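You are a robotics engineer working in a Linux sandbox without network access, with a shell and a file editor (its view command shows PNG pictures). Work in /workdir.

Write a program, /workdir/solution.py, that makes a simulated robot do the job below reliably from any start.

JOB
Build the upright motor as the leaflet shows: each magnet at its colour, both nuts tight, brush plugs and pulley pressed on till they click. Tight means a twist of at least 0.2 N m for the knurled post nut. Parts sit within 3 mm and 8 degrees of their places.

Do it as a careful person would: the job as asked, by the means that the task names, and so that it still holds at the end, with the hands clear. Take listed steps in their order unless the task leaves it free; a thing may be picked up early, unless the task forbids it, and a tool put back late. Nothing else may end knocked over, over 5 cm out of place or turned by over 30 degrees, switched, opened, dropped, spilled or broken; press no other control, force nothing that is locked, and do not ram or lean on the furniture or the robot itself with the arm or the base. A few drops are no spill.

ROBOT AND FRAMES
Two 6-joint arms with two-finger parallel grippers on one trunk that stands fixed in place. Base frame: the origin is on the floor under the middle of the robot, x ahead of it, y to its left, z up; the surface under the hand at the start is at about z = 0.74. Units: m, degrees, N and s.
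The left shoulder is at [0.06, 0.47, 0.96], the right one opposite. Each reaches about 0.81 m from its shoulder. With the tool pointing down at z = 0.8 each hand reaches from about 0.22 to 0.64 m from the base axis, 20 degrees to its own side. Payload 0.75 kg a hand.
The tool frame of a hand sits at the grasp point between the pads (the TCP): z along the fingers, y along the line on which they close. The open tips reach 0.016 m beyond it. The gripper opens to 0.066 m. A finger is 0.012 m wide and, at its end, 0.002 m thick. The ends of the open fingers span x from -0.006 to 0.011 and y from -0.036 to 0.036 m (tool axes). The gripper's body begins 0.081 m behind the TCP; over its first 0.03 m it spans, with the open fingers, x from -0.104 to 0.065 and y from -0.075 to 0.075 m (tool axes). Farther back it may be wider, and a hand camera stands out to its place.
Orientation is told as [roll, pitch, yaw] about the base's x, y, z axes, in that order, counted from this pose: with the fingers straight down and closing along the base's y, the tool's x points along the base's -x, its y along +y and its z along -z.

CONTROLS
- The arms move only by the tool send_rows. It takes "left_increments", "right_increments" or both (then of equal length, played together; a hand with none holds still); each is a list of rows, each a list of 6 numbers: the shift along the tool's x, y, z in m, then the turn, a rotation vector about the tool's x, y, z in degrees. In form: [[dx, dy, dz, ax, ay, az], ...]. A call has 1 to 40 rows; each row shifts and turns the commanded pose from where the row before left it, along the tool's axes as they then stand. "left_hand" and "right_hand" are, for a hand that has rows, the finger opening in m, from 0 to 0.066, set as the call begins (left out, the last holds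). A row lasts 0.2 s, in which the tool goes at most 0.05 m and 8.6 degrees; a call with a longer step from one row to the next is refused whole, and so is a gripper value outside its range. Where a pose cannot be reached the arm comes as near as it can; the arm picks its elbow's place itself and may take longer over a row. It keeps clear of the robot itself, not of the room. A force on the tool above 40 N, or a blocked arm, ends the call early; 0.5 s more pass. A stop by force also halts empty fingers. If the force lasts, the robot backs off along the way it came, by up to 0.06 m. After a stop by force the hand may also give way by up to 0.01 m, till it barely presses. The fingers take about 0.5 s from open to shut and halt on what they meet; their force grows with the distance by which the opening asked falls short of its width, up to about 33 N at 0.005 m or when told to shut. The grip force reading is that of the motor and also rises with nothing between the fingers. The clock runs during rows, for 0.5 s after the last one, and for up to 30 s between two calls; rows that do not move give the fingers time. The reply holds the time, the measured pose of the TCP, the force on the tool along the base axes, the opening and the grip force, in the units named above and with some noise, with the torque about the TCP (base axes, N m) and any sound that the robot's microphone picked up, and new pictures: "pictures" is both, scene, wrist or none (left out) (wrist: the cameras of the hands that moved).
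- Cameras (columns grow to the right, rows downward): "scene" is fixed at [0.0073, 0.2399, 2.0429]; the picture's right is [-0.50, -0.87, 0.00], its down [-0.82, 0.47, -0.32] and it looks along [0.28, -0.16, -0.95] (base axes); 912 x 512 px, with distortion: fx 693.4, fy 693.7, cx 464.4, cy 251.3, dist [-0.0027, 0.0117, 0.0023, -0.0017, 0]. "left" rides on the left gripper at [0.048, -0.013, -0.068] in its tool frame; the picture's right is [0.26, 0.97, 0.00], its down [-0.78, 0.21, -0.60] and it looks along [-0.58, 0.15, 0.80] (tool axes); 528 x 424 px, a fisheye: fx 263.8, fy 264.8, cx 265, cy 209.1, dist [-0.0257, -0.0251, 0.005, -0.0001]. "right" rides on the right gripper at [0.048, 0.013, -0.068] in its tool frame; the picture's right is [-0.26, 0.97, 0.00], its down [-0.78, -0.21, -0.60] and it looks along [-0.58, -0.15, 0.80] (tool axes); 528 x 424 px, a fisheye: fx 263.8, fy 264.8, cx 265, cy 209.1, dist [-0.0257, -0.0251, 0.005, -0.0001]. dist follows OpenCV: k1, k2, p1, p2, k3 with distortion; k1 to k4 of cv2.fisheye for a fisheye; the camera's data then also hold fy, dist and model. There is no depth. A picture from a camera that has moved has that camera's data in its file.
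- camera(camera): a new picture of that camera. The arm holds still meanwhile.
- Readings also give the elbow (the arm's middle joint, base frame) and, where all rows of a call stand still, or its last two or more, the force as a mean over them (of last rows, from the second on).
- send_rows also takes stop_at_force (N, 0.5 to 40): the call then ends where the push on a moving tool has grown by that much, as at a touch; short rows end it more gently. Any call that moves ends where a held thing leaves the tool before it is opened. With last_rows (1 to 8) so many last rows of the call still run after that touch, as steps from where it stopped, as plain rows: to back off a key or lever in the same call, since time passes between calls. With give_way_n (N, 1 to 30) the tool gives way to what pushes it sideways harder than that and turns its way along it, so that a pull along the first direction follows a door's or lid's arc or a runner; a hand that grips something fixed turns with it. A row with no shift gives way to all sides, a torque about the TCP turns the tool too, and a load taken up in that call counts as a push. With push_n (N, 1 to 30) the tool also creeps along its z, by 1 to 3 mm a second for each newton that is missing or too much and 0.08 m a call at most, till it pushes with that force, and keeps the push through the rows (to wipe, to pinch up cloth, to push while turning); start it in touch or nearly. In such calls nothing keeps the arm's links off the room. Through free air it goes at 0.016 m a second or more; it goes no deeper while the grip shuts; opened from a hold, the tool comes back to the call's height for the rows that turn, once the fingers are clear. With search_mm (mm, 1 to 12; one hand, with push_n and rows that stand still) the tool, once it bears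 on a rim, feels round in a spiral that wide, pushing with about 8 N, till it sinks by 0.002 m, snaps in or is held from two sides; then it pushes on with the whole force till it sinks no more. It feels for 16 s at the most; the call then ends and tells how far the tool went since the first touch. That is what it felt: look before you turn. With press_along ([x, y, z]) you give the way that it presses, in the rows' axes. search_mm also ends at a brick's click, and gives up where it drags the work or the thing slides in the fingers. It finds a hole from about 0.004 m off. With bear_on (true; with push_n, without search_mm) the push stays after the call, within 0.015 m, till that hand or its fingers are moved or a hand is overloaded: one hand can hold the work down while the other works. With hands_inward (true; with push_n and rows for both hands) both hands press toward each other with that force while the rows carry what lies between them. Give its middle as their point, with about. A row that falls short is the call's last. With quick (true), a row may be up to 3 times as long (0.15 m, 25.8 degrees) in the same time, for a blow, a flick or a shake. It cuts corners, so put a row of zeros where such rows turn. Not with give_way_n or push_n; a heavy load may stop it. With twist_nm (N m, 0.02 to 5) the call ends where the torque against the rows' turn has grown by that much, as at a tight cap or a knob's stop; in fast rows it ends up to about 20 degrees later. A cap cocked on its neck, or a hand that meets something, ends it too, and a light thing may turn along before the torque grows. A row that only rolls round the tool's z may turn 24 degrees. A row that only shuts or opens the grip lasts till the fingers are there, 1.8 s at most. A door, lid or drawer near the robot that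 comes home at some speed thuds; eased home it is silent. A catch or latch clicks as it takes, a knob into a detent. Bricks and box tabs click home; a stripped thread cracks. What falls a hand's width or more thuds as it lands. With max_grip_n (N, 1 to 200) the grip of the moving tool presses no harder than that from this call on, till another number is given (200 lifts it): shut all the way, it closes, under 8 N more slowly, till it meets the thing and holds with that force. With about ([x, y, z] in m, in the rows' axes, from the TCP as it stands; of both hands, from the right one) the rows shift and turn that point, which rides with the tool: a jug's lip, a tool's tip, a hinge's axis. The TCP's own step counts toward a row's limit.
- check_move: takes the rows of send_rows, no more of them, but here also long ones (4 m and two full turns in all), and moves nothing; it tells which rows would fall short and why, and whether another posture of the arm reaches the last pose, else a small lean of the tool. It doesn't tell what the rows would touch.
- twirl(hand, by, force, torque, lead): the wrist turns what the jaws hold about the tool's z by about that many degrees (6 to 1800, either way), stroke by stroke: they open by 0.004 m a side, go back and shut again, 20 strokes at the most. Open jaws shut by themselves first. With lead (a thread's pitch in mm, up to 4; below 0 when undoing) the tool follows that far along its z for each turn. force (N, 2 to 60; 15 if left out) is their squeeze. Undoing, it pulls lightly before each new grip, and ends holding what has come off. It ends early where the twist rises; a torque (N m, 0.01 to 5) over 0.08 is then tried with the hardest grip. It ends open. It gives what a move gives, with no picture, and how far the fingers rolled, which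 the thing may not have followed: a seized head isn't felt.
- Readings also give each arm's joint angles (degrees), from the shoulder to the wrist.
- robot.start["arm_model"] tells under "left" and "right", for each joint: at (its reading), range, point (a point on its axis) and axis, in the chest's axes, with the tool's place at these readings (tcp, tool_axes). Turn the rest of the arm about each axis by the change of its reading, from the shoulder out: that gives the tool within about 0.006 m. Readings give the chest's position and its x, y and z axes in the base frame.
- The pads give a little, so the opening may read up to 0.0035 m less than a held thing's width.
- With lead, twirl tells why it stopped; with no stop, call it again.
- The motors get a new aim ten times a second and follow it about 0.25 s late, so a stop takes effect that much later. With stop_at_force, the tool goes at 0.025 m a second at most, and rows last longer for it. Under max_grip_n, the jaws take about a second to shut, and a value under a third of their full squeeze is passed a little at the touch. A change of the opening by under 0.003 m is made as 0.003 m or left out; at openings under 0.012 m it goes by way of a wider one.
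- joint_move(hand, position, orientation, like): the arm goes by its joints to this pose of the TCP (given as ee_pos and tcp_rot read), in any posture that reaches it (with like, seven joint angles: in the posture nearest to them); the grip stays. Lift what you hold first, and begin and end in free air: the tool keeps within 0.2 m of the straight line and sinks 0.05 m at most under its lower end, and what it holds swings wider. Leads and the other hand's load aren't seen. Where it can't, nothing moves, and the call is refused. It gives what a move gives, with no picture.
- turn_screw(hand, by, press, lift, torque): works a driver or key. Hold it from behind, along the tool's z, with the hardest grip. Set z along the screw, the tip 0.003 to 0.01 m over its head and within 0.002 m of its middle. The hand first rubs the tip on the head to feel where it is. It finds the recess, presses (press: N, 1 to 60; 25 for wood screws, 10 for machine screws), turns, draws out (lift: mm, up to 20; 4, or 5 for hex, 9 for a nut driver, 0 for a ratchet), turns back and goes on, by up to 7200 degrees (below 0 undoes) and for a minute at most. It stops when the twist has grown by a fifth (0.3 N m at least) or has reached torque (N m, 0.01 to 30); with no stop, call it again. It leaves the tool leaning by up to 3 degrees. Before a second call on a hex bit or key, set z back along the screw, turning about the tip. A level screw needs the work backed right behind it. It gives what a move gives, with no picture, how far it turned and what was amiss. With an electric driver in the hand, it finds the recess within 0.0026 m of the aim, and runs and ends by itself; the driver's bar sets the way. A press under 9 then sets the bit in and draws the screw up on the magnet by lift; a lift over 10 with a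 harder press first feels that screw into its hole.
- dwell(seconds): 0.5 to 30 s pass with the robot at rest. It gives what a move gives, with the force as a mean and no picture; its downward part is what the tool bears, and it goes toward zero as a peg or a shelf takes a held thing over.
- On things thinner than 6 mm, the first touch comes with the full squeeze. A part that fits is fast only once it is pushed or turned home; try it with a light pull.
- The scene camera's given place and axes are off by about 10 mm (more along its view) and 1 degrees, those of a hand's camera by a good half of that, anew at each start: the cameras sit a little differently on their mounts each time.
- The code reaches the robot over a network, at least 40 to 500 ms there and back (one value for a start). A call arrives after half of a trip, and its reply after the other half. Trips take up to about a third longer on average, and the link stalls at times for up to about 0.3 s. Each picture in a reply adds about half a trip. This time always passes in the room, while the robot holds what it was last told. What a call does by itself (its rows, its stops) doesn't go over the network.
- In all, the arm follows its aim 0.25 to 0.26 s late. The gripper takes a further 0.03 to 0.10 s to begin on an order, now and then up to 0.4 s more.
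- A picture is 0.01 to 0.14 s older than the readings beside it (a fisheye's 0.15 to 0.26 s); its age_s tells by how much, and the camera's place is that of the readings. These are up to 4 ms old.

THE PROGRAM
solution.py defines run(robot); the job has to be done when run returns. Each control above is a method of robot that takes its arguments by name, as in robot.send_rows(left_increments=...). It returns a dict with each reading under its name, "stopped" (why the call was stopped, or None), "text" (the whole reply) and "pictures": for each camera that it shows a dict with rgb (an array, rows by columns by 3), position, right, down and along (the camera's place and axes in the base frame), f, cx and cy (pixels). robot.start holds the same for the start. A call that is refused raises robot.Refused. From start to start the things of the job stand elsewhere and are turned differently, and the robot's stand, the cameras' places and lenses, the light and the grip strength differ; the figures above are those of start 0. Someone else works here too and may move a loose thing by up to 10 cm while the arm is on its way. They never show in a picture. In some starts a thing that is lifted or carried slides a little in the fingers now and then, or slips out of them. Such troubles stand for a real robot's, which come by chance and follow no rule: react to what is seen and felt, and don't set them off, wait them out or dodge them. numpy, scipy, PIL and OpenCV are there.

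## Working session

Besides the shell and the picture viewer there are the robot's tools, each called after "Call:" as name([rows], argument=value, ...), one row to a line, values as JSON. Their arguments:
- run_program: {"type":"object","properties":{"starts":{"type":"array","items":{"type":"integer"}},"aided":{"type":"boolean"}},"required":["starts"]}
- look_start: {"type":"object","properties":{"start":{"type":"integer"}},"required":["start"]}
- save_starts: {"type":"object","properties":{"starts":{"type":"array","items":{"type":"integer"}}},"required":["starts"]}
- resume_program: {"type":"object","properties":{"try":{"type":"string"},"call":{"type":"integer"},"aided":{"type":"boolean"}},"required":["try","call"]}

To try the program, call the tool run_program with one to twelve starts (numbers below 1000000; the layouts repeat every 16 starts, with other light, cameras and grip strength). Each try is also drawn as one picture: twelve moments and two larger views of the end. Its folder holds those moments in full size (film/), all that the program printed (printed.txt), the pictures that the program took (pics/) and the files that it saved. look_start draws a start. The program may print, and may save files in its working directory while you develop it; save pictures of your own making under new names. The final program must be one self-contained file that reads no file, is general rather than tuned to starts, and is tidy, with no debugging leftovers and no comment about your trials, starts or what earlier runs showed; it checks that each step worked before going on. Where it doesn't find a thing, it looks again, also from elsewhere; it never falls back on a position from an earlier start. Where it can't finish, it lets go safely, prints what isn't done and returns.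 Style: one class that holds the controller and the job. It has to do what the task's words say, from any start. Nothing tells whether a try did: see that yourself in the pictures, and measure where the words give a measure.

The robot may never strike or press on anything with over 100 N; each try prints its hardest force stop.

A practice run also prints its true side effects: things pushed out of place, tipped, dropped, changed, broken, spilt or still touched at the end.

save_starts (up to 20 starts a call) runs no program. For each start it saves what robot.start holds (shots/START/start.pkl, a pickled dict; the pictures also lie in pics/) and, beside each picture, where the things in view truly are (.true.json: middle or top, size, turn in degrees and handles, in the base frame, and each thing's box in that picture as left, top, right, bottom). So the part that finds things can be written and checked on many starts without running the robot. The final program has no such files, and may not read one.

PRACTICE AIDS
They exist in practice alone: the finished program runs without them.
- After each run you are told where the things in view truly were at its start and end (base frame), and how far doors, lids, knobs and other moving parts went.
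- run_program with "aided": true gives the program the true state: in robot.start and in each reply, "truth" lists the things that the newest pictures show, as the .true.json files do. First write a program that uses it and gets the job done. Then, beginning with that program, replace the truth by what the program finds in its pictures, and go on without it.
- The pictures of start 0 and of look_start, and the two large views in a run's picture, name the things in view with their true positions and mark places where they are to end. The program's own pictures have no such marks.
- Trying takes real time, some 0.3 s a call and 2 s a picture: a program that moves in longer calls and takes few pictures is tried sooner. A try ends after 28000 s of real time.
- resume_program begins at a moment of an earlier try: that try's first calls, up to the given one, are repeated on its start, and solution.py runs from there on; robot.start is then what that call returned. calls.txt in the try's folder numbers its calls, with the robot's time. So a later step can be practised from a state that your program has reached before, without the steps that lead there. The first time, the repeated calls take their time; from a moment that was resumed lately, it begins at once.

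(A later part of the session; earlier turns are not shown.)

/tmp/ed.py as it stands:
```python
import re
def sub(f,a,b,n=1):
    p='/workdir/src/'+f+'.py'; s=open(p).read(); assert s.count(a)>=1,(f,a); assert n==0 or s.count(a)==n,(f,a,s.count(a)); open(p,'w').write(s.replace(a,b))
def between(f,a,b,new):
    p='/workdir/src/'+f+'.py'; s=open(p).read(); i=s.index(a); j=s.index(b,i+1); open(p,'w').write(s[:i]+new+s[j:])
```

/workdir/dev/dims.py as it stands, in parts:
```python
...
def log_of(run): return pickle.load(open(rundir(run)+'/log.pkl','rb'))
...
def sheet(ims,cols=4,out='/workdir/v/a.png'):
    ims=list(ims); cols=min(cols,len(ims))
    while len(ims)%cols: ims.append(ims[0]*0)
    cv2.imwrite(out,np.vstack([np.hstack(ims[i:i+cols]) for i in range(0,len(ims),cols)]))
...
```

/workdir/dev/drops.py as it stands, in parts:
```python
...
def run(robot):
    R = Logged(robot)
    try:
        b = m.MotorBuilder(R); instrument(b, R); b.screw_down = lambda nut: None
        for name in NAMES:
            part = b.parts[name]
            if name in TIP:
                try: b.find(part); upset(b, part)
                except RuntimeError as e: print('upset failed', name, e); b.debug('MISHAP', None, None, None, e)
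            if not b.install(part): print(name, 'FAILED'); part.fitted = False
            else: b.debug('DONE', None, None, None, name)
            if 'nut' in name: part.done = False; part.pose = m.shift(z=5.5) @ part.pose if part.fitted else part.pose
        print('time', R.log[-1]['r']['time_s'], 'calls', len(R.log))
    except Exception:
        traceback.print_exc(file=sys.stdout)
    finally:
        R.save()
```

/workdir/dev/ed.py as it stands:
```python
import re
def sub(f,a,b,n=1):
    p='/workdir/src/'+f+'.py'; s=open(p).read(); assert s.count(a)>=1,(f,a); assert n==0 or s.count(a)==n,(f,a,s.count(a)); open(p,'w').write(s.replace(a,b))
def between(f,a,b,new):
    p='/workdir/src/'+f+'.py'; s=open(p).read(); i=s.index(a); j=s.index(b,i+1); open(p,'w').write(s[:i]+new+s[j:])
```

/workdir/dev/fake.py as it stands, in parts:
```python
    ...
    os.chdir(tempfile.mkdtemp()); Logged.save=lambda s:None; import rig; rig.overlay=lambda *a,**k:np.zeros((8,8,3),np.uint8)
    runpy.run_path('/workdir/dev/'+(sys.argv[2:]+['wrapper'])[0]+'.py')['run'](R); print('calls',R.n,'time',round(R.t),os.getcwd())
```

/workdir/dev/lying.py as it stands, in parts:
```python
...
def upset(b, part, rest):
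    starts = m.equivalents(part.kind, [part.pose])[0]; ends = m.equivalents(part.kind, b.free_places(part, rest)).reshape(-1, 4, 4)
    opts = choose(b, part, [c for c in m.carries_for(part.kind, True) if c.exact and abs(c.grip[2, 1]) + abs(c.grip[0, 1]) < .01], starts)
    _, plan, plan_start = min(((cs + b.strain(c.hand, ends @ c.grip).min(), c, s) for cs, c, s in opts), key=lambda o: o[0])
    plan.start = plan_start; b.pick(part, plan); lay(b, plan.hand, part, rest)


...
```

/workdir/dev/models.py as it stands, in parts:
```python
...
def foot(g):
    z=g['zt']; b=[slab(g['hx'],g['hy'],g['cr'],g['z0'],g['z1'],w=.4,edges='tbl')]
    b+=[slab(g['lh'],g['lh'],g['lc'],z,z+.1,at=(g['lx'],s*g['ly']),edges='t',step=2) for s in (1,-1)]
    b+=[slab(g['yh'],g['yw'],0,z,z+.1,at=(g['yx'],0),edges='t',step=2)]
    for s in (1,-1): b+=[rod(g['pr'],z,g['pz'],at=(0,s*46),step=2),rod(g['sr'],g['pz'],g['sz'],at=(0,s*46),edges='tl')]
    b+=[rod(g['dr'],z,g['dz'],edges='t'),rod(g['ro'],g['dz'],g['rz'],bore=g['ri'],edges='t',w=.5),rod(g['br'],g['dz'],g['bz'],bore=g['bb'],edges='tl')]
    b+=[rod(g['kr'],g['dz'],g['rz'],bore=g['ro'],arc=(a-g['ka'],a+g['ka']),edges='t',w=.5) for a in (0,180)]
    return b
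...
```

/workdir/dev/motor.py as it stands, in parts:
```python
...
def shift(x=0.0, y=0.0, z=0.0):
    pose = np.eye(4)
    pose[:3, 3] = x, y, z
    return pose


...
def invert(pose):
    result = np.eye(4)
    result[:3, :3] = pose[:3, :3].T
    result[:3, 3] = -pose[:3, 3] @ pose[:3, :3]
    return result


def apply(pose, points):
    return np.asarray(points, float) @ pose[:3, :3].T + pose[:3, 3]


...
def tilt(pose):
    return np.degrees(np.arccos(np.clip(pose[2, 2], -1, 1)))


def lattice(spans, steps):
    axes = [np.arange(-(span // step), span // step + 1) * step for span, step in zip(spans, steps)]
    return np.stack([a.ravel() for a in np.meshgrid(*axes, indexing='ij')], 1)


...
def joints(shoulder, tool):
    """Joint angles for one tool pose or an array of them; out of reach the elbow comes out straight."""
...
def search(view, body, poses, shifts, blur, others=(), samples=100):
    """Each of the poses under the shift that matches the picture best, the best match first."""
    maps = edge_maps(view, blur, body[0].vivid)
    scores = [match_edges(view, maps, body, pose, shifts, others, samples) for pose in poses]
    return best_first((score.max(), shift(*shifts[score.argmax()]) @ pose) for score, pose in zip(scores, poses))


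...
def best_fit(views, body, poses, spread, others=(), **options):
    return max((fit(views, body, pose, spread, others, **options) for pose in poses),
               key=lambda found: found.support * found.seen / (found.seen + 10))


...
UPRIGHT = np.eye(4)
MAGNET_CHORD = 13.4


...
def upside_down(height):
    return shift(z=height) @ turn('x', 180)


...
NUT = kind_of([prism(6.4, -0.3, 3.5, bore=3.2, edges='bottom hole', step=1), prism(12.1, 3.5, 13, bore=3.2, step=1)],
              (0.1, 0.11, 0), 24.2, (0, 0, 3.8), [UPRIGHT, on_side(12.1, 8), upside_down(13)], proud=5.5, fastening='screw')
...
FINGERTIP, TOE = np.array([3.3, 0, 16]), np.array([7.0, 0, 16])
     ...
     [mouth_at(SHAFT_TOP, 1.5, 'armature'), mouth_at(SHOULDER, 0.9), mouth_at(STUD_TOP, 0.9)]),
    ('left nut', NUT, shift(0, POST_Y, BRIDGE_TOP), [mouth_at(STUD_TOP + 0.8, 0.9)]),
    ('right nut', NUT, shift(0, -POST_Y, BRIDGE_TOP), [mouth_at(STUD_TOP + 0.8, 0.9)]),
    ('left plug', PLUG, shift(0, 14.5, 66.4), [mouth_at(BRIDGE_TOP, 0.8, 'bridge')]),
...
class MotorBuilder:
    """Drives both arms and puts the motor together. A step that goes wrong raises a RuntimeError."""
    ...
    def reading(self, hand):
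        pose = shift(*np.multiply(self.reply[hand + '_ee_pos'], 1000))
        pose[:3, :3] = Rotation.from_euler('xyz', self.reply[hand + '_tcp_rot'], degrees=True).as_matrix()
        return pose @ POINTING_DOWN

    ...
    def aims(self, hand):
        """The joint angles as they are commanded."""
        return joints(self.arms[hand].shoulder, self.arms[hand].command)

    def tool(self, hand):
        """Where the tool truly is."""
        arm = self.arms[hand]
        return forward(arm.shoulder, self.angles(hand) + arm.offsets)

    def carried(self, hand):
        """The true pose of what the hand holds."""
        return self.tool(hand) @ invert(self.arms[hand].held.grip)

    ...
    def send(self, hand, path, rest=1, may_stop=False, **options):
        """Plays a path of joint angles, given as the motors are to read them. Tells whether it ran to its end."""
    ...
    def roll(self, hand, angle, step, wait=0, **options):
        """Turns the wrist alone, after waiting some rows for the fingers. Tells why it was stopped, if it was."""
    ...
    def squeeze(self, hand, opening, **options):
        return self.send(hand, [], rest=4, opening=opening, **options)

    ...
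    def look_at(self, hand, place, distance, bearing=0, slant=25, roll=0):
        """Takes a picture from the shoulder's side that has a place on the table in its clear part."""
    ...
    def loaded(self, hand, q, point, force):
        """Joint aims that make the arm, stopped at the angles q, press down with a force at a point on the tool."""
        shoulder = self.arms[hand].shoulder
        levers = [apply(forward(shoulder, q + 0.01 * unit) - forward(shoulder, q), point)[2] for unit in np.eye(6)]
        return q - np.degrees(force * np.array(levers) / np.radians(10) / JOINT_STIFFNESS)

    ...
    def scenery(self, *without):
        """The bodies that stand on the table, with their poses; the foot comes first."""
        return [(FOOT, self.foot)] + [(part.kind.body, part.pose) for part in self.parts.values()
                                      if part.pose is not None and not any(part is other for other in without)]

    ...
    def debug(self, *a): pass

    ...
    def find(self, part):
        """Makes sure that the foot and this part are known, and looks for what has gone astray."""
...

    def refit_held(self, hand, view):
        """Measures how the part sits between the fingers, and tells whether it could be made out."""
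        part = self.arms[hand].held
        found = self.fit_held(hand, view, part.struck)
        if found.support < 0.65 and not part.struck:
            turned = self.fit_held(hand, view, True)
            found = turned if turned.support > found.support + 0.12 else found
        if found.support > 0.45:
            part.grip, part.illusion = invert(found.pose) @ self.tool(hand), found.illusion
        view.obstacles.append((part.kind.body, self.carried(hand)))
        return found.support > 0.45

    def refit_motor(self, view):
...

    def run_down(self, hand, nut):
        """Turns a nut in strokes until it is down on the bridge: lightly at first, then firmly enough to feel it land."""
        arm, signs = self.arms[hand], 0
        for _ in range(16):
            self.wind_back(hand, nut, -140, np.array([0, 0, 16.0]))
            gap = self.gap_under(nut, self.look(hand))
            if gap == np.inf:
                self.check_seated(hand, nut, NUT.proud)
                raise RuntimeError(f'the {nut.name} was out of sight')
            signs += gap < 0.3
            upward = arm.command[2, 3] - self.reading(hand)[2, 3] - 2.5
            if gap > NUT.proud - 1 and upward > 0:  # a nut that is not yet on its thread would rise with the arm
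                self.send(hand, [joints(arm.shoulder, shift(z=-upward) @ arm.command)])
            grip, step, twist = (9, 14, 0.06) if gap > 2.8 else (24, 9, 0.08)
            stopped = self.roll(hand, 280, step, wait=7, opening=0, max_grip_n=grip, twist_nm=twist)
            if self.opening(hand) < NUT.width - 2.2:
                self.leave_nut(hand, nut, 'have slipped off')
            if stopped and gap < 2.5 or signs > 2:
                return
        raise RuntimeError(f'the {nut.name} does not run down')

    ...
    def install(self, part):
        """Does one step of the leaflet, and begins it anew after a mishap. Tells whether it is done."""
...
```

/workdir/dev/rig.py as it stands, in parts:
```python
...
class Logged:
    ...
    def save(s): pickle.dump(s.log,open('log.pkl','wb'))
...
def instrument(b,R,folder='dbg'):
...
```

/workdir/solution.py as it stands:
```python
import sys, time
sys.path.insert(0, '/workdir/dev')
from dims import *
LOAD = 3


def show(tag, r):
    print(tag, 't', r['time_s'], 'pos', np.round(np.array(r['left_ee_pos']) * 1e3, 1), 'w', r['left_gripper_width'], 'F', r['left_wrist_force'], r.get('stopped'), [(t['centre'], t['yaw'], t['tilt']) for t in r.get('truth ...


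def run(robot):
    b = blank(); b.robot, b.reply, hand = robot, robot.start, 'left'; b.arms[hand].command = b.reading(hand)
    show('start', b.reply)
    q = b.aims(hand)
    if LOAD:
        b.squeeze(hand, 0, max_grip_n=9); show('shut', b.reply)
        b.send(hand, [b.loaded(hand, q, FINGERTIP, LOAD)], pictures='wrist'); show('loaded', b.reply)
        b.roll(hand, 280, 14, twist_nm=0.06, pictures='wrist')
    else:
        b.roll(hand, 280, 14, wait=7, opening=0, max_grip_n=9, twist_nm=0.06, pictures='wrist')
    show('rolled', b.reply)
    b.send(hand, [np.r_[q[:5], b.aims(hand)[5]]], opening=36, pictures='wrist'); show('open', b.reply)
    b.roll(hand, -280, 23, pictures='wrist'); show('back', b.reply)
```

```bash
cd /workdir && cat > /tmp/e.py <<'EOF'
from ed import *
sub('g_handling','''    def run_down(self, hand, nut):
        """Turns a nut in strokes until it is down on the bridge: lightly at first, then firmly enough to feel it land."""
        arm, signs = self.arms[hand], 0
''','''    def start_thread(self, hand):
        """Gives a nut its first turn under a light push, for until it is on its thread it would rise with the arm."""
        arm = self.arms[hand]
        upward = max(arm.command[2, 3] - self.reading(hand)[2, 3] - 2.5, 0)
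        q = joints(arm.shoulder, shift(z=-upward) @ arm.command)
        self.send(hand, [q])
        self.squeeze(hand, 0, max_grip_n=9)
        self.send(hand, [self.loaded(hand, q, FINGERTIP, 3)])
        stopped = self.roll(hand, 280, 14, twist_nm=0.06)
        self.debug('started', None, None, None, (upward, str(stopped), apply(invert(self.foot) @ self.tool(hand), FINGERTIP)))
        self.send(hand, [np.r_[q[:5], self.aims(hand)[5]]], rest=0)
        return stopped

    def run_down(self, hand, nut):
        """Turns a nut in strokes until it is down on the bridge: lightly at first, then firmly enough to feel it land."""
        signs = 0
''')
sub('g_handling','''            upward = arm.command[2, 3] - self.reading(hand)[2, 3] - 2.5
            if gap > NUT.proud - 1 and upward > 0:  # a nut that is not yet on its thread would rise with the arm
                self.send(hand, [joints(arm.shoulder, shift(z=-upward) @ arm.command)])
            grip, step, twist = (9, 14, 0.06) if gap > 2.8 else (24, 9, 0.08)
            stopped = self.roll(hand, 280, step, wait=7, opening=0, max_grip_n=grip, twist_nm=twist)
''','''            if gap > NUT.proud - 1:
                stopped = self.start_thread(hand)
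            else:
                grip, step, twist = (9, 14, 0.06) if gap > 2.8 else (24, 9, 0.08)
                stopped = self.roll(hand, 280, step, wait=7, opening=0, max_grip_n=grip, twist_nm=twist)
''')
sub('f_seeing','''    def refit_held(self, hand, view):
''','''    def check_way_round(self, hand, view):
        """Makes sure that a held nut has its boss on the side where it seemed to be from afar."""
        nut, others, pose, reverse = self.arms[hand].held, self.scenery(), self.carried(hand), upside_down(2 * KNURL_MIDDLE)

        def evidence(guess):
            start = search(view, NUT.body, [guess], lattice((2, 2, 2), (1, 1, 1)), 1.0, others)[0]
            found = best_fit([view], NUT.body, [guess, start], [1.5, 1.5, 1.5, 3, 3, 0.01], others,
                             frame=pose @ shift(z=KNURL_MIDDLE), prior=guess)
            return found.seen * (found.support - 0.4)

        self.debug('way round', None, None, None, (evidence(pose), evidence(pose @ reverse)))
        if evidence(pose @ reverse) > max(evidence(pose), 15) + 5:
            nut.grip, home = reverse @ nut.grip, nut.home @ reverse
            nut.home = shift(z=self.table - apply(home, NUT.skin)[:, 2].min()) @ home
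            raise RuntimeError(f'the {nut.name} was taken the wrong way round')

    def refit_held(self, hand, view):
''')
sub('f_seeing','''            part.grip, part.illusion = invert(found.pose) @ self.tool(hand), found.illusion
''','''            part.grip, part.illusion = invert(found.pose) @ self.tool(hand), found.illusion
        if part.kind is NUT:
            self.check_way_round(hand, view)
''')
sub('d_parts','MAGNET_CHORD = 13.4\n','MAGNET_CHORD, KNURL_MIDDLE = 13.4, 8.25\n')
EOF
PYTHONPATH=dev ./py /tmp/e.py && ./build && cat > dev/rims.py <<'EOF'
"""nuts laid on their rims or upside down, then believed to lie the other way round"""
import sys, traceback
sys.path.insert(0, '/workdir/dev')
from rig import Logged, instrument, np
import motor as m, drops


def run(robot):
    R = Logged(robot)
    try:
        b = m.MotorBuilder(R); instrument(b, R); b.screw_down = lambda nut: None
        for name, how in (('left nut', 'side'), ('right nut', 'down' if int(robot.start['left_ee_pos'][0] * 1e4) % 2 else 'side')):
            part = b.parts[name]; drops.TIP[name] = how
            try:
                b.find(part); drops.upset(b, part); known = part.last_seen; b.find(part)
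                right = known[:3, 2] @ part.pose[:3, 2]
                b.debug('FOUND', None, None, None, (how, right, m.tilt(part.pose)))
                if right > 0.3:
                    pose = part.pose @ m.upside_down(16.5); part.pose = m.shift(z=b.table - m.apply(pose, m.NUT.skin)[:, 2].min()) @ pose
            except RuntimeError as e: print('upset failed', name, e); b.debug('MISHAP', None, None, None, e)
            if not b.install(part): print(name, 'FAILED'); part.fitted = False
            else: b.debug('DONE', None, None, None, name); print(name, how, 'placed')
            part.done = False; part.pose = m.shift(z=5.5) @ part.pose if part.fitted else part.pose
        b.look_at('left', b.foot[:2, 3], 200, 0, 35)
        print('time', R.log[-1]['r']['time_s'], 'calls', len(R.log))
    except Exception:
        traceback.print_exc(file=sys.stdout)
    finally:
        R.save()
EOF
cp dev/rims.py solution.py; timeout 500 ./py dev/fake.py 3 2>&1 | tail -5
```

```text
The motor is built.
time 1022.4000000000016 calls 417
calls 416 time 1022 /tmp/tmp5jrpq5dn
```

Call:
run_program(starts=[315,1,3,8,9,6], aided=true)

```text
start 315: the program ran to its end; ended at 572 s after 191 calls; force stops 0; side effects: none; picture: runs/060_start315/film.png
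truly, at the start (base frame, m): steel yoke ring middle [0.603, 0.085, 0.756], turned 129.0 degrees; red magnet middle [0.378, 0.295, 0.759], turned -155.0 degrees; blue magnet middle [0.307, 0.132, 0.759], turned 86.0 degrees; copper armature middle [0.345, -0.036, 0.789], turned 137.0 degrees; white thrust collar middle [0.321, 0.205, 0.744], turned 12.0 degrees; brown bearing bridge middle [0.417, 0.231, 0.744], turned -164.0 degrees; knurled post nut middle [0.364, 0.12, 0.746], turned 50.0 degrees; knurled post nut middle [0.31, -0.127, 0.746], turned 152.0 degrees; black brush plug middle [0.488, -0.074, 0.746], turned -166.0 degrees; black brush plug middle [0.438, -0.15, 0.746], turned 13.0 degrees; yellow drive pulley middle [0.365, -0.041, 0.746], turned 64.0 degrees; motor foot middle [0.45, 0.06, 0.786], turned -90.0 degrees; drilled parts block middle [0.585, -0.04, 0.751], turned -90.0 degrees; blue mailer right inner wall middle [0.427, 0.386, 0.741], turned to 0.0 degrees (shut 90.0, open 0.0); blue mailer right wall top middle [0.427, 0.42, 0.741], turned to 0.0 degrees (shut 90.0, open 0.0); blue mailer right front ear middle [0.335, 0.463, 0.741], turned to -0.0 degrees (shut 90.0, open 0.0)
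truly, at the end (base frame, m): steel yoke ring middle [0.603, 0.085, 0.756], turned 129.0 degrees; red magnet middle [0.378, 0.295, 0.759], turned -155.0 degrees; blue magnet middle [0.307, 0.132, 0.759], turned 86.0 degrees; copper armature middle [0.345, -0.036, 0.789], turned 137.0 degrees; white thrust collar middle [0.321, 0.205, 0.744], turned 12.0 degrees; brown bearing bridge middle [0.417, 0.231, 0.744], turned -164.0 degrees; knurled post nut middle [0.45, 0.106, 0.835], turned -106.0 degrees; knurled post nut middle [0.45, 0.014, 0.835], turned -8.0 degrees; black brush plug middle [0.488, -0.074, 0.746], turned -166.0 degrees; black brush plug middle [0.438, -0.15, 0.746], turned 13.0 degrees; yellow drive pulley middle [0.365, -0.041, 0.746], turned 64.0 degrees; motor foot middle [0.45, 0.06, 0.786], turned -90.0 degrees; drilled parts block middle [0.585, -0.04, 0.751], turned -90.0 degrees; blue mailer right inner wall middle [0.427, 0.386, 0.741], turned to 0.0 degrees (shut 90.0, open 0.0); leaflet middle [0.778, 0.093, 0.873], turned -92.0 degrees; yellow panel plug middle [0.59, -0.502, 0.746], turned -90.0 degrees
truly, parts that move: blue mailer right inner wall turns from 90 (shut) to 0 (open) degrees: 0 at the start, 0 to 0 on the way, 0 at the end; blue mailer right wall top turns from 90 (shut) to 0 (open) degrees: 0 at the start, 0 to 0 on the way, 0 at the end; blue mailer right front ear turns from 90 (shut) to 0 (open) degrees: -0 at the start, -0 to -0 on the way, -0 at the end; blue mailer right outer wall turns from 90 (shut) to 0 (open) degrees: 0 at the start, 0 to 0 on the way, 0 at the end; blue mailer front wall turns from 90 (shut) to 0 (open) degrees: 0 at the start, 0 to 0 on the way, 0 at the end; blue mailer right back ear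 turns from 90 (shut) to 0 (open) degrees: 0 at the start, 0 to 0 on the way, 0 at the end; blue mailer right lid wing turns from 90 (shut) to 0 (open) degrees: 0 at the start, 0 to 0 on the way, 0 at the end
left nut: the left nut was taken the wrong way round
left nut side placed
right nut: the right nut was taken the wrong way round
right nut side placed
time 572.0 calls 192

start 1: the program ran to its end; ended at 659 s after 212 calls; force stops 0; side effects: none; picture: runs/060_start1/film.png
truly, at the start (base frame, m): steel yoke ring middle [0.58, 0.232, 0.756], turned 121.0 degrees; red magnet middle [0.427, 0.123, 0.759], turned -6.0 degrees; blue magnet middle [0.359, 0.124, 0.759], turned -163.0 degrees; copper armature middle [0.626, 0.103, 0.789], turned 138.0 degrees; white thrust collar middle [0.402, -0.092, 0.744], turned 176.0 degrees; brown bearing bridge middle [0.342, 0.006, 0.744], turned -86.0 degrees; knurled post nut middle [0.345, -0.098, 0.746], turned 29.0 degrees; knurled post nut middle [0.385, -0.148, 0.746], turned -160.0 degrees; black brush plug middle [0.605, -0.185, 0.746], turned -48.0 degrees; black brush plug middle [0.459, -0.092, 0.746], turned 155.0 degrees; yellow drive pulley middle [0.556, -0.091, 0.746], turned -134.0 degrees; motor foot middle [0.5, 0.01, 0.786], turned -90.0 degrees; blue mailer right inner wall middle [0.477, 0.336, 0.741], turned to 0.0 degrees (shut 90.0, open 0.0); blue mailer right wall top middle [0.477, 0.37, 0.741], turned to 0.0 degrees (shut 90.0, open 0.0); blue mailer right front ear middle [0.385, 0.413, 0.741], turned to -0.0 degrees (shut 90.0, open 0.0); blue mailer right outer wall middle [0.477, 0.405, 0.741], turned to 0.0 degrees (shut 90.0, open 0.0)
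truly, at the end (base frame, m): steel yoke ring middle [0.58, 0.232, 0.756], turned 121.0 degrees; red magnet middle [0.427, 0.123, 0.759], turned -6.0 degrees; blue magnet middle [0.359, 0.124, 0.759], turned -163.0 degrees; copper armature middle [0.626, 0.103, 0.789], turned 138.0 degrees; white thrust collar middle [0.402, -0.092, 0.744], turned 176.0 degrees; brown bearing bridge middle [0.342, 0.006, 0.744], turned -86.0 degrees; knurled post nut middle [0.499, 0.056, 0.835], turned 4.0 degrees; knurled post nut middle [0.5, -0.036, 0.835], turned 60.0 degrees; black brush plug middle [0.605, -0.185, 0.746], turned -48.0 degrees; black brush plug middle [0.459, -0.092, 0.746], turned 155.0 degrees; yellow drive pulley middle [0.556, -0.091, 0.746], turned -134.0 degrees; motor foot middle [0.5, 0.01, 0.786], turned -90.0 degrees; drilled parts block middle [0.635, -0.09, 0.751], turned -90.0 degrees; blue mailer right inner wall middle [0.477, 0.336, 0.741], turned to 0.0 degrees (shut 90.0, open 0.0); blue mailer right wall top middle [0.477, 0.37, 0.741], turned to 0.0 degrees (shut 90.0, open 0.0); blue mailer right outer wall middle [0.477, 0.405, 0.741], turned to 0.0 degrees (shut 90.0, open 0.0)
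truly, parts that move: blue mailer right inner wall turns from 90 (shut) to 0 (open) degrees: 0 at the start, 0 to 0 on the way, 0 at the end; blue mailer right wall top turns from 90 (shut) to 0 (open) degrees: 0 at the start, 0 to 0 on the way, 0 at the end; blue mailer right front ear turns from 90 (shut) to 0 (open) degrees: -0 at the start, -0 to -0 on the way, -0 at the end; blue mailer right outer wall turns from 90 (shut) to 0 (open) degrees: 0 at the start, 0 to 0 on the way, 0 at the end; blue mailer front wall turns from 90 (shut) to 0 (open) degrees: 0 at the start, 0 to 0 on the way, 0 at the end; blue mailer right back ear turns from 90 (shut) to 0 (open) degrees: 0 at the start, 0 to 0 on the way, 0 at the end; blue mailer right lid wing turns from 90 (shut) to 0 (open) degrees: 0 at the start, 0 to 0 on the way, 0 at the end
left nut: the left nut was taken the wrong way round
left nut side placed
right nut: the right nut was taken the wrong way round
right nut: the right nut is not between the fingers any more
right nut side placed
time 658.6 calls 213

start 3: the program ran to its end; ended at 636 s after 200 calls; force stops 0; side effects: none; picture: runs/060_start3/film.png
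truly, at the start (base frame, m): steel yoke ring middle [0.33, 0.095, 0.756], turned 106.0 degrees; red magnet middle [0.369, 0.251, 0.759], turned -68.0 degrees; blue magnet middle [0.432, 0.161, 0.759], turned -71.0 degrees; copper armature middle [0.427, 0.267, 0.789], turned -91.0 degrees; white thrust collar middle [0.32, 0.011, 0.744], turned -51.0 degrees; brown bearing bridge middle [0.568, 0.235, 0.744], turned -121.0 degrees; knurled post nut middle [0.388, -0.074, 0.746], turned 125.0 degrees; knurled post nut middle [0.337, -0.056, 0.746], turned -14.0 degrees; black brush plug middle [0.512, -0.05, 0.746], turned 151.0 degrees; black brush plug middle [0.47, -0.067, 0.746], turned -77.0 degrees; yellow drive pulley middle [0.339, -0.154, 0.746], turned -6.0 degrees; motor foot middle [0.45, 0.06, 0.786], turned -90.0 degrees; drilled parts block middle [0.552, -0.028, 0.751], turned -82.0 degrees
truly, at the end (base frame, m): steel yoke ring middle [0.33, 0.095, 0.756], turned 106.0 degrees; red magnet middle [0.368, 0.251, 0.759], turned -68.0 degrees; blue magnet middle [0.432, 0.161, 0.759], turned -71.0 degrees; copper armature middle [0.368, 0.3, 0.758], turned -109.0 degrees; white thrust collar middle [0.32, 0.011, 0.744], turned -51.0 degrees; brown bearing bridge middle [0.568, 0.235, 0.744], turned -121.0 degrees; knurled post nut middle [0.45, 0.106, 0.835], turned -45.0 degrees; knurled post nut middle [0.45, 0.014, 0.835], turned -121.0 degrees; black brush plug middle [0.512, -0.05, 0.746], turned 151.0 degrees; black brush plug middle [0.47, -0.067, 0.746], turned -77.0 degrees; yellow drive pulley middle [0.339, -0.154, 0.746], turned -6.0 degrees; motor foot middle [0.45, 0.06, 0.786], turned -90.0 degrees; drilled parts block middle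 [0.552, -0.028, 0.751], turned -82.0 degrees; blue mailer right inner wall middle [0.427, 0.386, 0.741], turned to 0.0 degrees (shut 90.0, open 0.0); blue mailer right wall top middle [0.427, 0.42, 0.741], turned to 0.0 degrees (shut 90.0, open 0.0); leaflet middle [0.761, 0.047, 0.873], turned -98.0 degrees
truly, parts that move: blue mailer right front ear turns from 90 (shut) to 0 (open) degrees: -0 at the start, -0 to -0 on the way, -0 at the end; blue mailer right inner wall turns from 90 (shut) to 0 (open) degrees: 0 at the start, 0 to 0 on the way, 0 at the end; blue mailer right wall top turns from 90 (shut) to 0 (open) degrees: 0 at the start, 0 to 0 on the way, 0 at the end; blue mailer right outer wall turns from 90 (shut) to 0 (open) degrees: 0 at the start, 0 to 0 on the way, 0 at the end; blue mailer front wall turns from 90 (shut) to 0 (open) degrees: 0 at the start, 0 to 0 on the way, 0 at the end; blue mailer right back ear turns from 90 (shut) to 0 (open) degrees: 0 at the start, 0 to 0 on the way, 0 at the end; blue mailer right lid wing turns from 90 (shut) to 0 (open) degrees: 0 at the start, 0 to 0 on the way, 0 at the end
left nut: the left nut was taken the wrong way round
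left nut side placed
right nut: the armature is not where it was
right nut: the right nut was taken the wrong way round
right nut side placed
time 635.8 calls 201

start 8: the program ran to its end; ended at 623 s after 197 calls; force stops 0; side effects: none; picture: runs/060_start8/film.png
truly, at the start (base frame, m): steel yoke ring middle [0.409, 0.143, 0.756], turned -75.0 degrees; red magnet middle [0.318, 0.187, 0.759], turned 162.0 degrees; blue magnet middle [0.29, 0.12, 0.759], turned -140.0 degrees; copper armature middle [0.326, -0.274, 0.789], turned -118.0 degrees; white thrust collar middle [0.319, -0.211, 0.744], turned 79.0 degrees; brown bearing bridge middle [0.534, 0.1, 0.744], turned -73.0 degrees; knurled post nut middle [0.273, -0.207, 0.746], turned -55.0 degrees; knurled post nut middle [0.255, -0.136, 0.746], turned -110.0 degrees; black brush plug middle [0.46, 0.052, 0.746], turned 172.0 degrees; black brush plug middle [0.451, -0.183, 0.746], turned 53.0 degrees; yellow drive pulley middle [0.384, -0.23, 0.746], turned -81.0 degrees; motor foot middle [0.4, -0.04, 0.786], turned -90.0 degrees; blue mailer right inner wall middle [0.377, 0.286, 0.741], turned to 0.0 degrees (shut 90.0, open 0.0); blue mailer right wall top middle [0.377, 0.32, 0.741], turned to 0.0 degrees (shut 90.0, open 0.0); blue mailer right outer wall middle [0.377, 0.355, 0.741], turned to 0.0 degrees (shut 90.0, open 0.0); drilled parts block middle [0.535, -0.14, 0.751], turned -90.0 degrees
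truly, at the end (base frame, m): steel yoke ring middle [0.409, 0.143, 0.756], turned -75.0 degrees; red magnet middle [0.318, 0.187, 0.759], turned 162.0 degrees; blue magnet middle [0.29, 0.12, 0.759], turned -139.0 degrees; copper armature middle [0.326, -0.274, 0.789], turned -118.0 degrees; white thrust collar middle [0.319, -0.211, 0.744], turned 79.0 degrees; brown bearing bridge middle [0.534, 0.1, 0.744], turned -73.0 degrees; knurled post nut middle [0.399, 0.006, 0.835], turned 31.0 degrees; knurled post nut middle [0.4, -0.086, 0.835], turned -149.0 degrees; black brush plug middle [0.46, 0.052, 0.746], turned 172.0 degrees; black brush plug middle [0.451, -0.183, 0.746], turned 53.0 degrees; yellow drive pulley middle [0.384, -0.23, 0.746], turned -81.0 degrees; motor foot middle [0.4, -0.04, 0.786], turned -90.0 degrees; drilled parts block middle [0.535, -0.14, 0.751], turned -90.0 degrees; blue mailer right inner wall middle [0.377, 0.286, 0.741], turned to 0.0 degrees (shut 90.0, open 0.0); blue mailer right wall top middle [0.377, 0.32, 0.741], turned to 0.0 degrees (shut 90.0, open 0.0); blue mailer right outer wall middle [0.377, 0.355, 0.741], turned to 0.0 degrees (shut 90.0, open 0.0)
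truly, parts that move: blue mailer right inner wall turns from 90 (shut) to 0 (open) degrees: 0 at the start, 0 to 0 on the way, 0 at the end; blue mailer right wall top turns from 90 (shut) to 0 (open) degrees: 0 at the start, 0 to 0 on the way, 0 at the end; blue mailer right outer wall turns from 90 (shut) to 0 (open) degrees: 0 at the start, 0 to 0 on the way, 0 at the end; blue mailer right front ear turns from 90 (shut) to 0 (open) degrees: -0 at the start, -0 to -0 on the way, -0 at the end; blue mailer front wall turns from 90 (shut) to 0 (open) degrees: 0 at the start, 0 to 0 on the way, 0 at the end; blue mailer right back ear turns from 90 (shut) to 0 (open) degrees: 0 at the start, 0 to 0 on the way, 0 at the end; blue mailer right lid wing turns from 90 (shut) to 0 (open) degrees: 0 at the start, 0 to 0 on the way, 0 at the end
left nut: the left nut was taken the wrong way round
left nut side placed
right nut: the right nut was taken the wrong way round
right nut side placed
time 623.3 calls 198

start 9: the program ran to its end; ended at 565 s after 190 calls; force stops 0; side effects: none; picture: runs/060_start9/film.png
truly, at the start (base frame, m): steel yoke ring middle [0.413, 0.035, 0.756], turned -66.0 degrees; red magnet middle [0.321, 0.116, 0.759], turned 63.0 degrees; blue magnet middle [0.295, -0.019, 0.759], turned 26.0 degrees; copper armature middle [0.357, -0.229, 0.789], turned -50.0 degrees; white thrust collar middle [0.295, -0.169, 0.744], turned -121.0 degrees; brown bearing bridge middle [0.572, 0.007, 0.744], turned -50.0 degrees; knurled post nut middle [0.311, -0.116, 0.746], turned -106.0 degrees; knurled post nut middle [0.385, -0.298, 0.746], turned -3.0 degrees; black brush plug middle [0.478, -0.191, 0.746], turned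 -141.0 degrees; black brush plug middle [0.468, -0.315, 0.746], turned -63.0 degrees; yellow drive pulley middle [0.429, -0.247, 0.746], turned 14.0 degrees; motor foot middle [0.45, -0.09, 0.786], turned -90.0 degrees; blue mailer right inner wall middle [0.427, 0.236, 0.741], turned to 0.0 degrees (shut 90.0, open 0.0); blue mailer right wall top middle [0.427, 0.27, 0.741], turned to 0.0 degrees (shut 90.0, open 0.0); drilled parts block middle [0.585, -0.19, 0.751], turned -90.0 degrees; blue mailer right front ear middle [0.335, 0.313, 0.741], turned to -0.0 degrees (shut 90.0, open 0.0)
truly, at the end (base frame, m): steel yoke ring middle [0.413, 0.035, 0.756], turned -66.0 degrees; red magnet middle [0.321, 0.116, 0.759], turned 63.0 degrees; blue magnet middle [0.295, -0.019, 0.759], turned 26.0 degrees; copper armature middle [0.357, -0.229, 0.789], turned -50.0 degrees; white thrust collar middle [0.295, -0.169, 0.744], turned -121.0 degrees; brown bearing bridge middle [0.572, 0.007, 0.744], turned -50.0 degrees; knurled post nut middle [0.451, -0.136, 0.835], turned -30.0 degrees; knurled post nut middle [0.45, -0.044, 0.835], turned -111.0 degrees; black brush plug middle [0.478, -0.191, 0.746], turned -141.0 degrees; black brush plug middle [0.468, -0.315, 0.746], turned -63.0 degrees; yellow drive pulley middle [0.429, -0.247, 0.746], turned 14.0 degrees; motor foot middle [0.45, -0.09, 0.786], turned -90.0 degrees; drilled parts block middle [0.585, -0.19, 0.751], turned -90.0 degrees; blue mailer right inner wall middle [0.427, 0.236, 0.741], turned to 0.0 degrees (shut 90.0, open 0.0); blue mailer right wall top middle [0.427, 0.27, 0.741], turned to 0.0 degrees (shut 90.0, open 0.0); blue mailer right outer wall middle [0.427, 0.305, 0.741], turned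 to 0.0 degrees (shut 90.0, open 0.0)
truly, parts that move: blue mailer right inner wall turns from 90 (shut) to 0 (open) degrees: 0 at the start, 0 to 0 on the way, 0 at the end; blue mailer right wall top turns from 90 (shut) to 0 (open) degrees: 0 at the start, 0 to 0 on the way, 0 at the end; blue mailer right front ear turns from 90 (shut) to 0 (open) degrees: -0 at the start, -0 to -0 on the way, -0 at the end; blue mailer right outer wall turns from 90 (shut) to 0 (open) degrees: 0 at the start, 0 to 0 on the way, 0 at the end; blue mailer front wall turns from 90 (shut) to 0 (open) degrees: 0 at the start, 0 to 0 on the way, 0 at the end; blue mailer left front ear turns from 90 (shut) to 0 (open) degrees: -0 at the start, -0 to -0 on the way, -0 at the end; blue mailer right back ear turns from 90 (shut) to 0 (open) degrees: 0 at the start, 0 to 0 on the way, 0 at the end; blue mailer right lid wing turns from 90 (shut) to 0 (open) degrees: 0 at the start, 0 to 0 on the way, 0 at the end
left nut: the left nut was taken the wrong way round
left nut side placed
right nut: the right nut was taken the wrong way round
right nut side placed
time 564.9 calls 191

start 6: the program ran to its end; ended at 530 s after 167 calls; force stops 0; side effects: none; picture: runs/060_start6/film.png
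truly, at the start (base frame, m): steel yoke ring middle [0.375, 0.202, 0.756], turned 168.0 degrees; red magnet middle [0.296, 0.258, 0.759], turned 122.0 degrees; blue magnet middle [0.421, 0.132, 0.759], turned 69.0 degrees; copper armature middle [0.36, -0.117, 0.789], turned 151.0 degrees; white thrust collar middle [0.515, 0.066, 0.744], turned -172.0 degrees; brown bearing bridge middle [0.523, 0.164, 0.744], turned -3.0 degrees; knurled post nut middle [0.245, 0.004, 0.746], turned -140.0 degrees; knurled post nut middle [0.284, -0.075, 0.746], turned -77.0 degrees; black brush plug middle [0.413, -0.095, 0.746], turned 73.0 degrees; black brush plug middle [0.453, -0.175, 0.746], turned 152.0 degrees; yellow drive pulley middle [0.38, -0.207, 0.746], turned -143.0 degrees; motor foot middle [0.4, 0.01, 0.786], turned -90.0 degrees; blue mailer right inner wall middle [0.377, 0.336, 0.741], turned to 0.0 degrees (shut 90.0, open 0.0); blue mailer right wall top middle [0.377, 0.37, 0.741], turned to 0.0 degrees (shut 90.0, open 0.0); blue mailer right outer wall middle [0.377, 0.405, 0.741], turned to 0.0 degrees (shut 90.0, open 0.0); drilled parts block middle [0.535, -0.09, 0.751], turned -90.0 degrees
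truly, at the end (base frame, m): steel yoke ring middle [0.375, 0.202, 0.756], turned 168.0 degrees; red magnet middle [0.296, 0.258, 0.759], turned 122.0 degrees; blue magnet middle [0.421, 0.132, 0.759], turned 69.0 degrees; copper armature middle [0.36, -0.117, 0.789], turned 151.0 degrees; white thrust collar middle [0.515, 0.066, 0.744], turned -172.0 degrees; brown bearing bridge middle [0.523, 0.164, 0.744], turned -3.0 degrees; knurled post nut middle [0.4, -0.036, 0.835], turned -15.0 degrees; knurled post nut middle [0.4, 0.056, 0.835], turned -48.0 degrees; black brush plug middle [0.413, -0.095, 0.746], turned 73.0 degrees; black brush plug middle [0.453, -0.175, 0.746], turned 152.0 degrees; yellow drive pulley middle [0.38, -0.207, 0.746], turned -143.0 degrees; motor foot middle [0.4, 0.01, 0.786], turned -90.0 degrees; drilled parts block middle [0.535, -0.09, 0.751], turned -90.0 degrees; blue mailer right inner wall middle [0.377, 0.336, 0.741], turned to 0.0 degrees (shut 90.0, open 0.0); blue mailer right wall top middle [0.377, 0.37, 0.741], turned to 0.0 degrees (shut 90.0, open 0.0); leaflet middle [0.717, 0.093, 0.873], turned -93.0 degrees
truly, parts that move: blue mailer right inner wall turns from 90 (shut) to 0 (open) degrees: 0 at the start, 0 to 0 on the way, 0 at the end; blue mailer right wall top turns from 90 (shut) to 0 (open) degrees: 0 at the start, 0 to 0 on the way, 0 at the end; blue mailer right outer wall turns from 90 (shut) to 0 (open) degrees: 0 at the start, 0 to 0 on the way, 0 at the end; blue mailer right front ear turns from 90 (shut) to 0 (open) degrees: -0 at the start, -0 to -0 on the way, -0 at the end; blue mailer front wall turns from 90 (shut) to 0 (open) degrees: 0 at the start, 0 to 0 on the way, 0 at the end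; blue mailer right back ear turns from 90 (shut) to 0 (open) degrees: 0 at the start, 0 to 0 on the way, 0 at the end; blue mailer right lid wing turns from 90 (shut) to 0 (open) degrees: 0 at the start, 0 to 0 on the way, 0 at the end
upset failed left nut the left nut is in the way of the fingers
left nut side placed
right nut: the right nut was taken the wrong way round
right nut side placed
time 529.7 calls 168
```

```bash
cd /workdir && cat > /tmp/a.py <<'EOF'
from dims import *
ims=[]
for s in (315,1,3,8,9,6):
    f=sorted(glob.glob(f'/workdir/runs/060_start{s}/pics/*_left.png'))[-1]; im=cv2.imread(f)[::-1,::-1]; ims.append(cv2.resize(im[110:330,140:400],(416,352)))
sheet(ims,3)
L=log_of('060_start3'); last=None
for n,l in enumerate(L):
    for t in l['r'].get('truth',[]):
        if 'armature' in t['name'] and l['r'].get('pictures') and t['centre']!=last: last=t['centre']; print(n,l['r']['time_s'],t['centre'],t.get('tilt'))
    if l['r'].get('heard'): print(n,l['r']['heard'],l['r']['left_ee_pos'],l['r']['right_ee_pos'])
EOF
PYTHONPATH=dev ./py /tmp/a.py; grep -h "FOUND" runs/060_start*/debug.txt | tr '\n' ';'; echo; grep -h "way round" runs/060_start*/debug.txt | grep -v MISHAP | awk '{printf "%.0f/%.0f ", $4,$5}'; grep -n "route\|MISHAP\|UPSET\|heard" runs/060_start3/debug.txt
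```

```text
74 FOUND side 1.0 90.0;146 FOUND side 1.0 90.0;74 FOUND side 1.0 90.0;142 FOUND side 1.0 90.0;75 FOUND side -1.0 90.0;146 FOUND side 1.0 90.0;120 FOUND side 1.0 90.0;76 FOUND side 1.0 90.0;151 FOUND side -1.0 90.0;75 FOUND side 1.0 90.0;142 FOUND side -1.0 90.0;
56/17 53/17 38/47 52/34 60/33 67/41 64/36 56/38 38/19 40/65 66/38 44/23 55/28 55/26 42/21 43/17 44/57 53/45 44/20 47/12 49/13 47/41 41/15 42/49 48/40 49/28 60/20 57/28 55/30 59/28 32/52 53/35 51/39 60/32 61/33 58/36 46/26 33/67 64/34 55/24 62/36 61/35 68/42 58/36 60/36 51/18 53/19 50/64 61/49 54/26 62/38 63/33 60/39 47/29 40/65 64/39 49/24 65/37 63/36 54/31 58/24 45/60 66/49 57/36 65/34 62/31 64/38 45/32 40/60 57/36 55/33 63/36 63/34 59/35 42/30 40/57 62/44 43/33 58/38 57/36 58:47 UPSET left nut 5.56
74:74 route left nut [('l', 2.5), ('l', 4.3)] 30.95 60.0 24.2
83:83 MISHAP the left nut was taken the wrong way round
87:89 route left nut [('l', 3.4), ('l', 2.7)] 45.0 45.0 24.2
108:115 UPSET right nut 5.68
123:142 route right nut [('l', 2.5), ('l', 4.5)] 30.95 59.98 24.2
126:145 MISHAP the armature is not where it was
129:154 route right nut [('l', 1.9), ('l', 4.5)] 30.0 59.98 24.2
139:165 MISHAP the right nut was taken the wrong way round
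143:171 route right nut [('l', 3.4), ('l', 2.9)] 45.0 45.01 24.2Traceback (most recent call last):
  File "/tmp/a.py", line 1, in <module>
    from dims import *
  File "/workdir/dev/dims.py", line 2, in <module>
    from rig import *
  File "/workdir/dev/rig.py", line 2, in <module>
    import pickle, numpy as np, time, os, cv2, glob
ModuleNotFoundError: No module named 'cv2'
```

View /workdir/v/a.png

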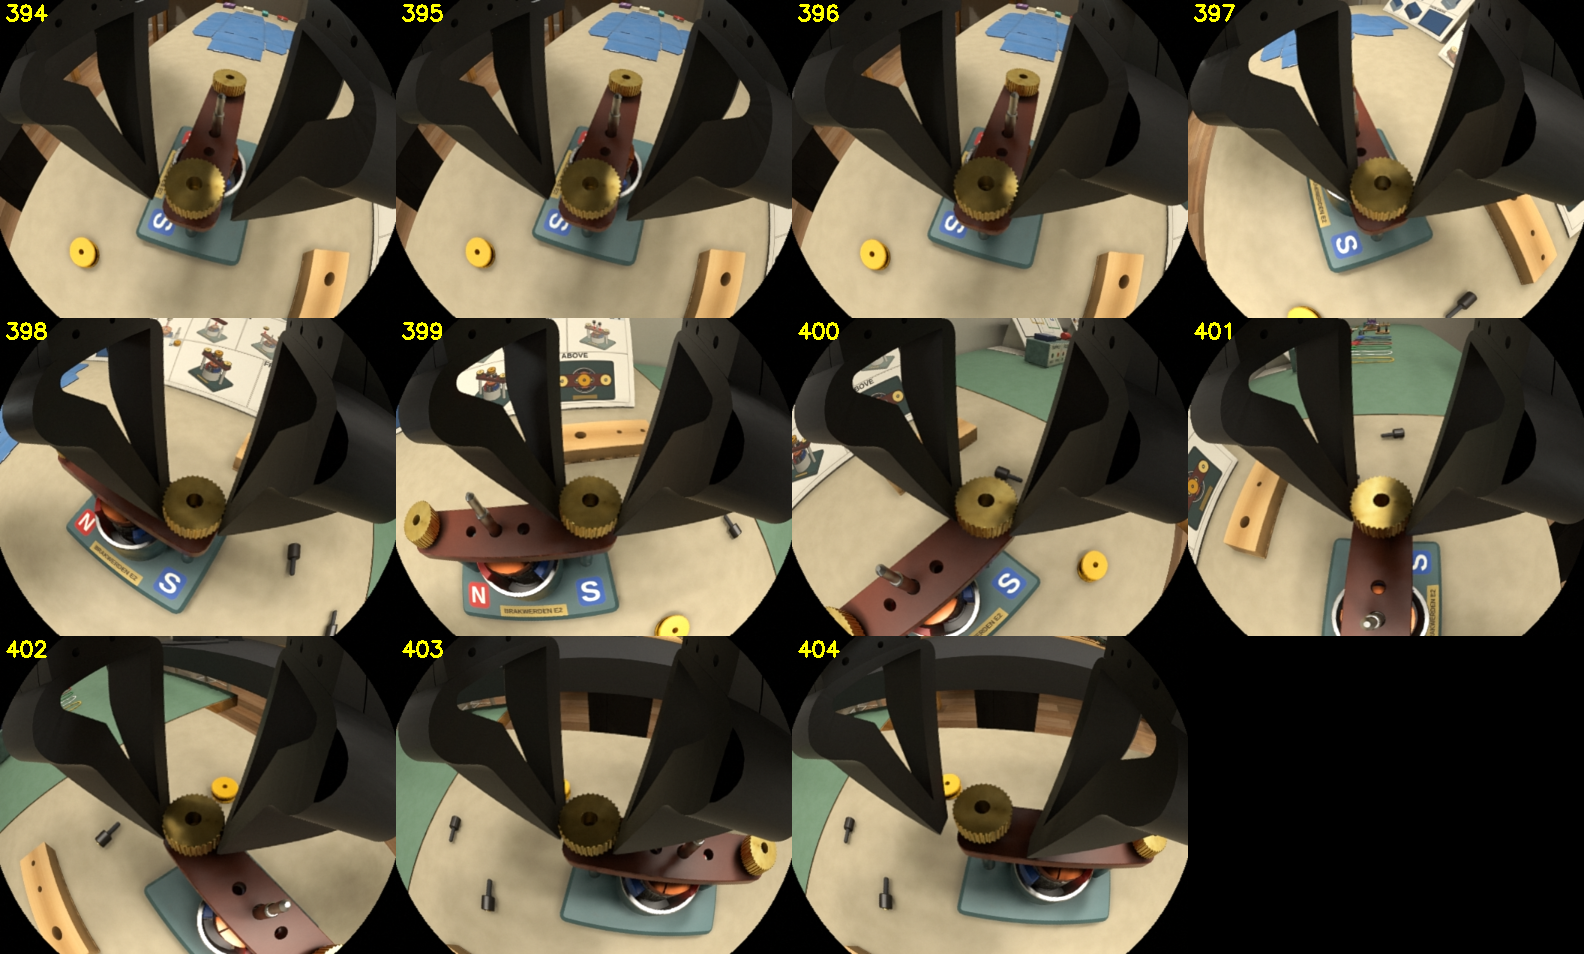

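```bash
cd /workdir && cp /tmp/a.py dev/tmp_a.py && ./py dev/tmp_a.py; sed -n 104,126p runs/060_start3/debug.txt | cut -c1-200
```

```text
0 0.0 [0.427, 0.267, 0.789] 0
103 343.4 [0.368, 0.3, 0.758] 90
112 lower 85.82 [0.29 0.42 3.77] [-0.8, 2.9, 8.1]
115 foot sup 0.86 n 403 [-0.21 -0.3   0.03  0.    0.01 -0.18]
115 placed sup 0.92 n 96 [ 0.3   0.62  6.24 -2.69  2.08  0.  ]
115 DONE left nut t=375 [('knurled p', [450, 106, 835], -45.0, 0), ('knurled p', [337, -56, 746], -14.0, 0), ('motor foo', [450, 60, 786], -90.0, 0)]
115 UPSET right nut 5.68
119 rest sup 0.79 n 150 right nut [ 0.4  -0.99  0.73  0.    0.   -0.  ]
119 neighbour sup 0.82 n 104 collar
119 neighbour sup 0.80 n 80 right plug
121 rest sup 0.72 n 157 right nut [-0.03 -0.39  0.7   0.   -0.    0.  ]
122 at grasp [ 0.25  1.04 -0.34 -0.31  0.09  0.48] 0.06 -1.91 49.6 [-3.3, 9.9, 6.9]
123 shut 23.4 33.3 [-3.1, 8.1, 5.5]
125 held sup 0.79 n 122 [-0.3   0.13  0.   -0.01 -0.01  0.02] loose [-0.5   0.23  1.27] slide 0.0 False
125 way round 46.63 41.26
128 held sup 0.72 n 121 [-0.05  0.03  0.    0.03  0.01 -0.07] loose [-0.22  0.12  0.46] slide -0.0 False
128 way round 40.57 15.24
131 set down [ 1.22 -2.21 -0.24 -0.29  0.09 -0.47]
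142 spotted sup 0.45 n 388 right nut 0.4 [ 31.06 181.57   5.95] 0.0
142 spotted sup 0.80 n 360 right nut 0.76 [ 29.42 178.03  11.44] 90.0
142 FOUND side 1.0 90.0
142 route right nut [('l', 2.5), ('l', 4.5)] 30.95 59.98 24.2
145 rest sup 0.82 n 150 right nut [ 0.29 -0.46  0.2  -0.32 -0.04 -0.  ]
145 neighbour sup 0.15 n 317 armature
145 MISHAP the armature is not where it was
```

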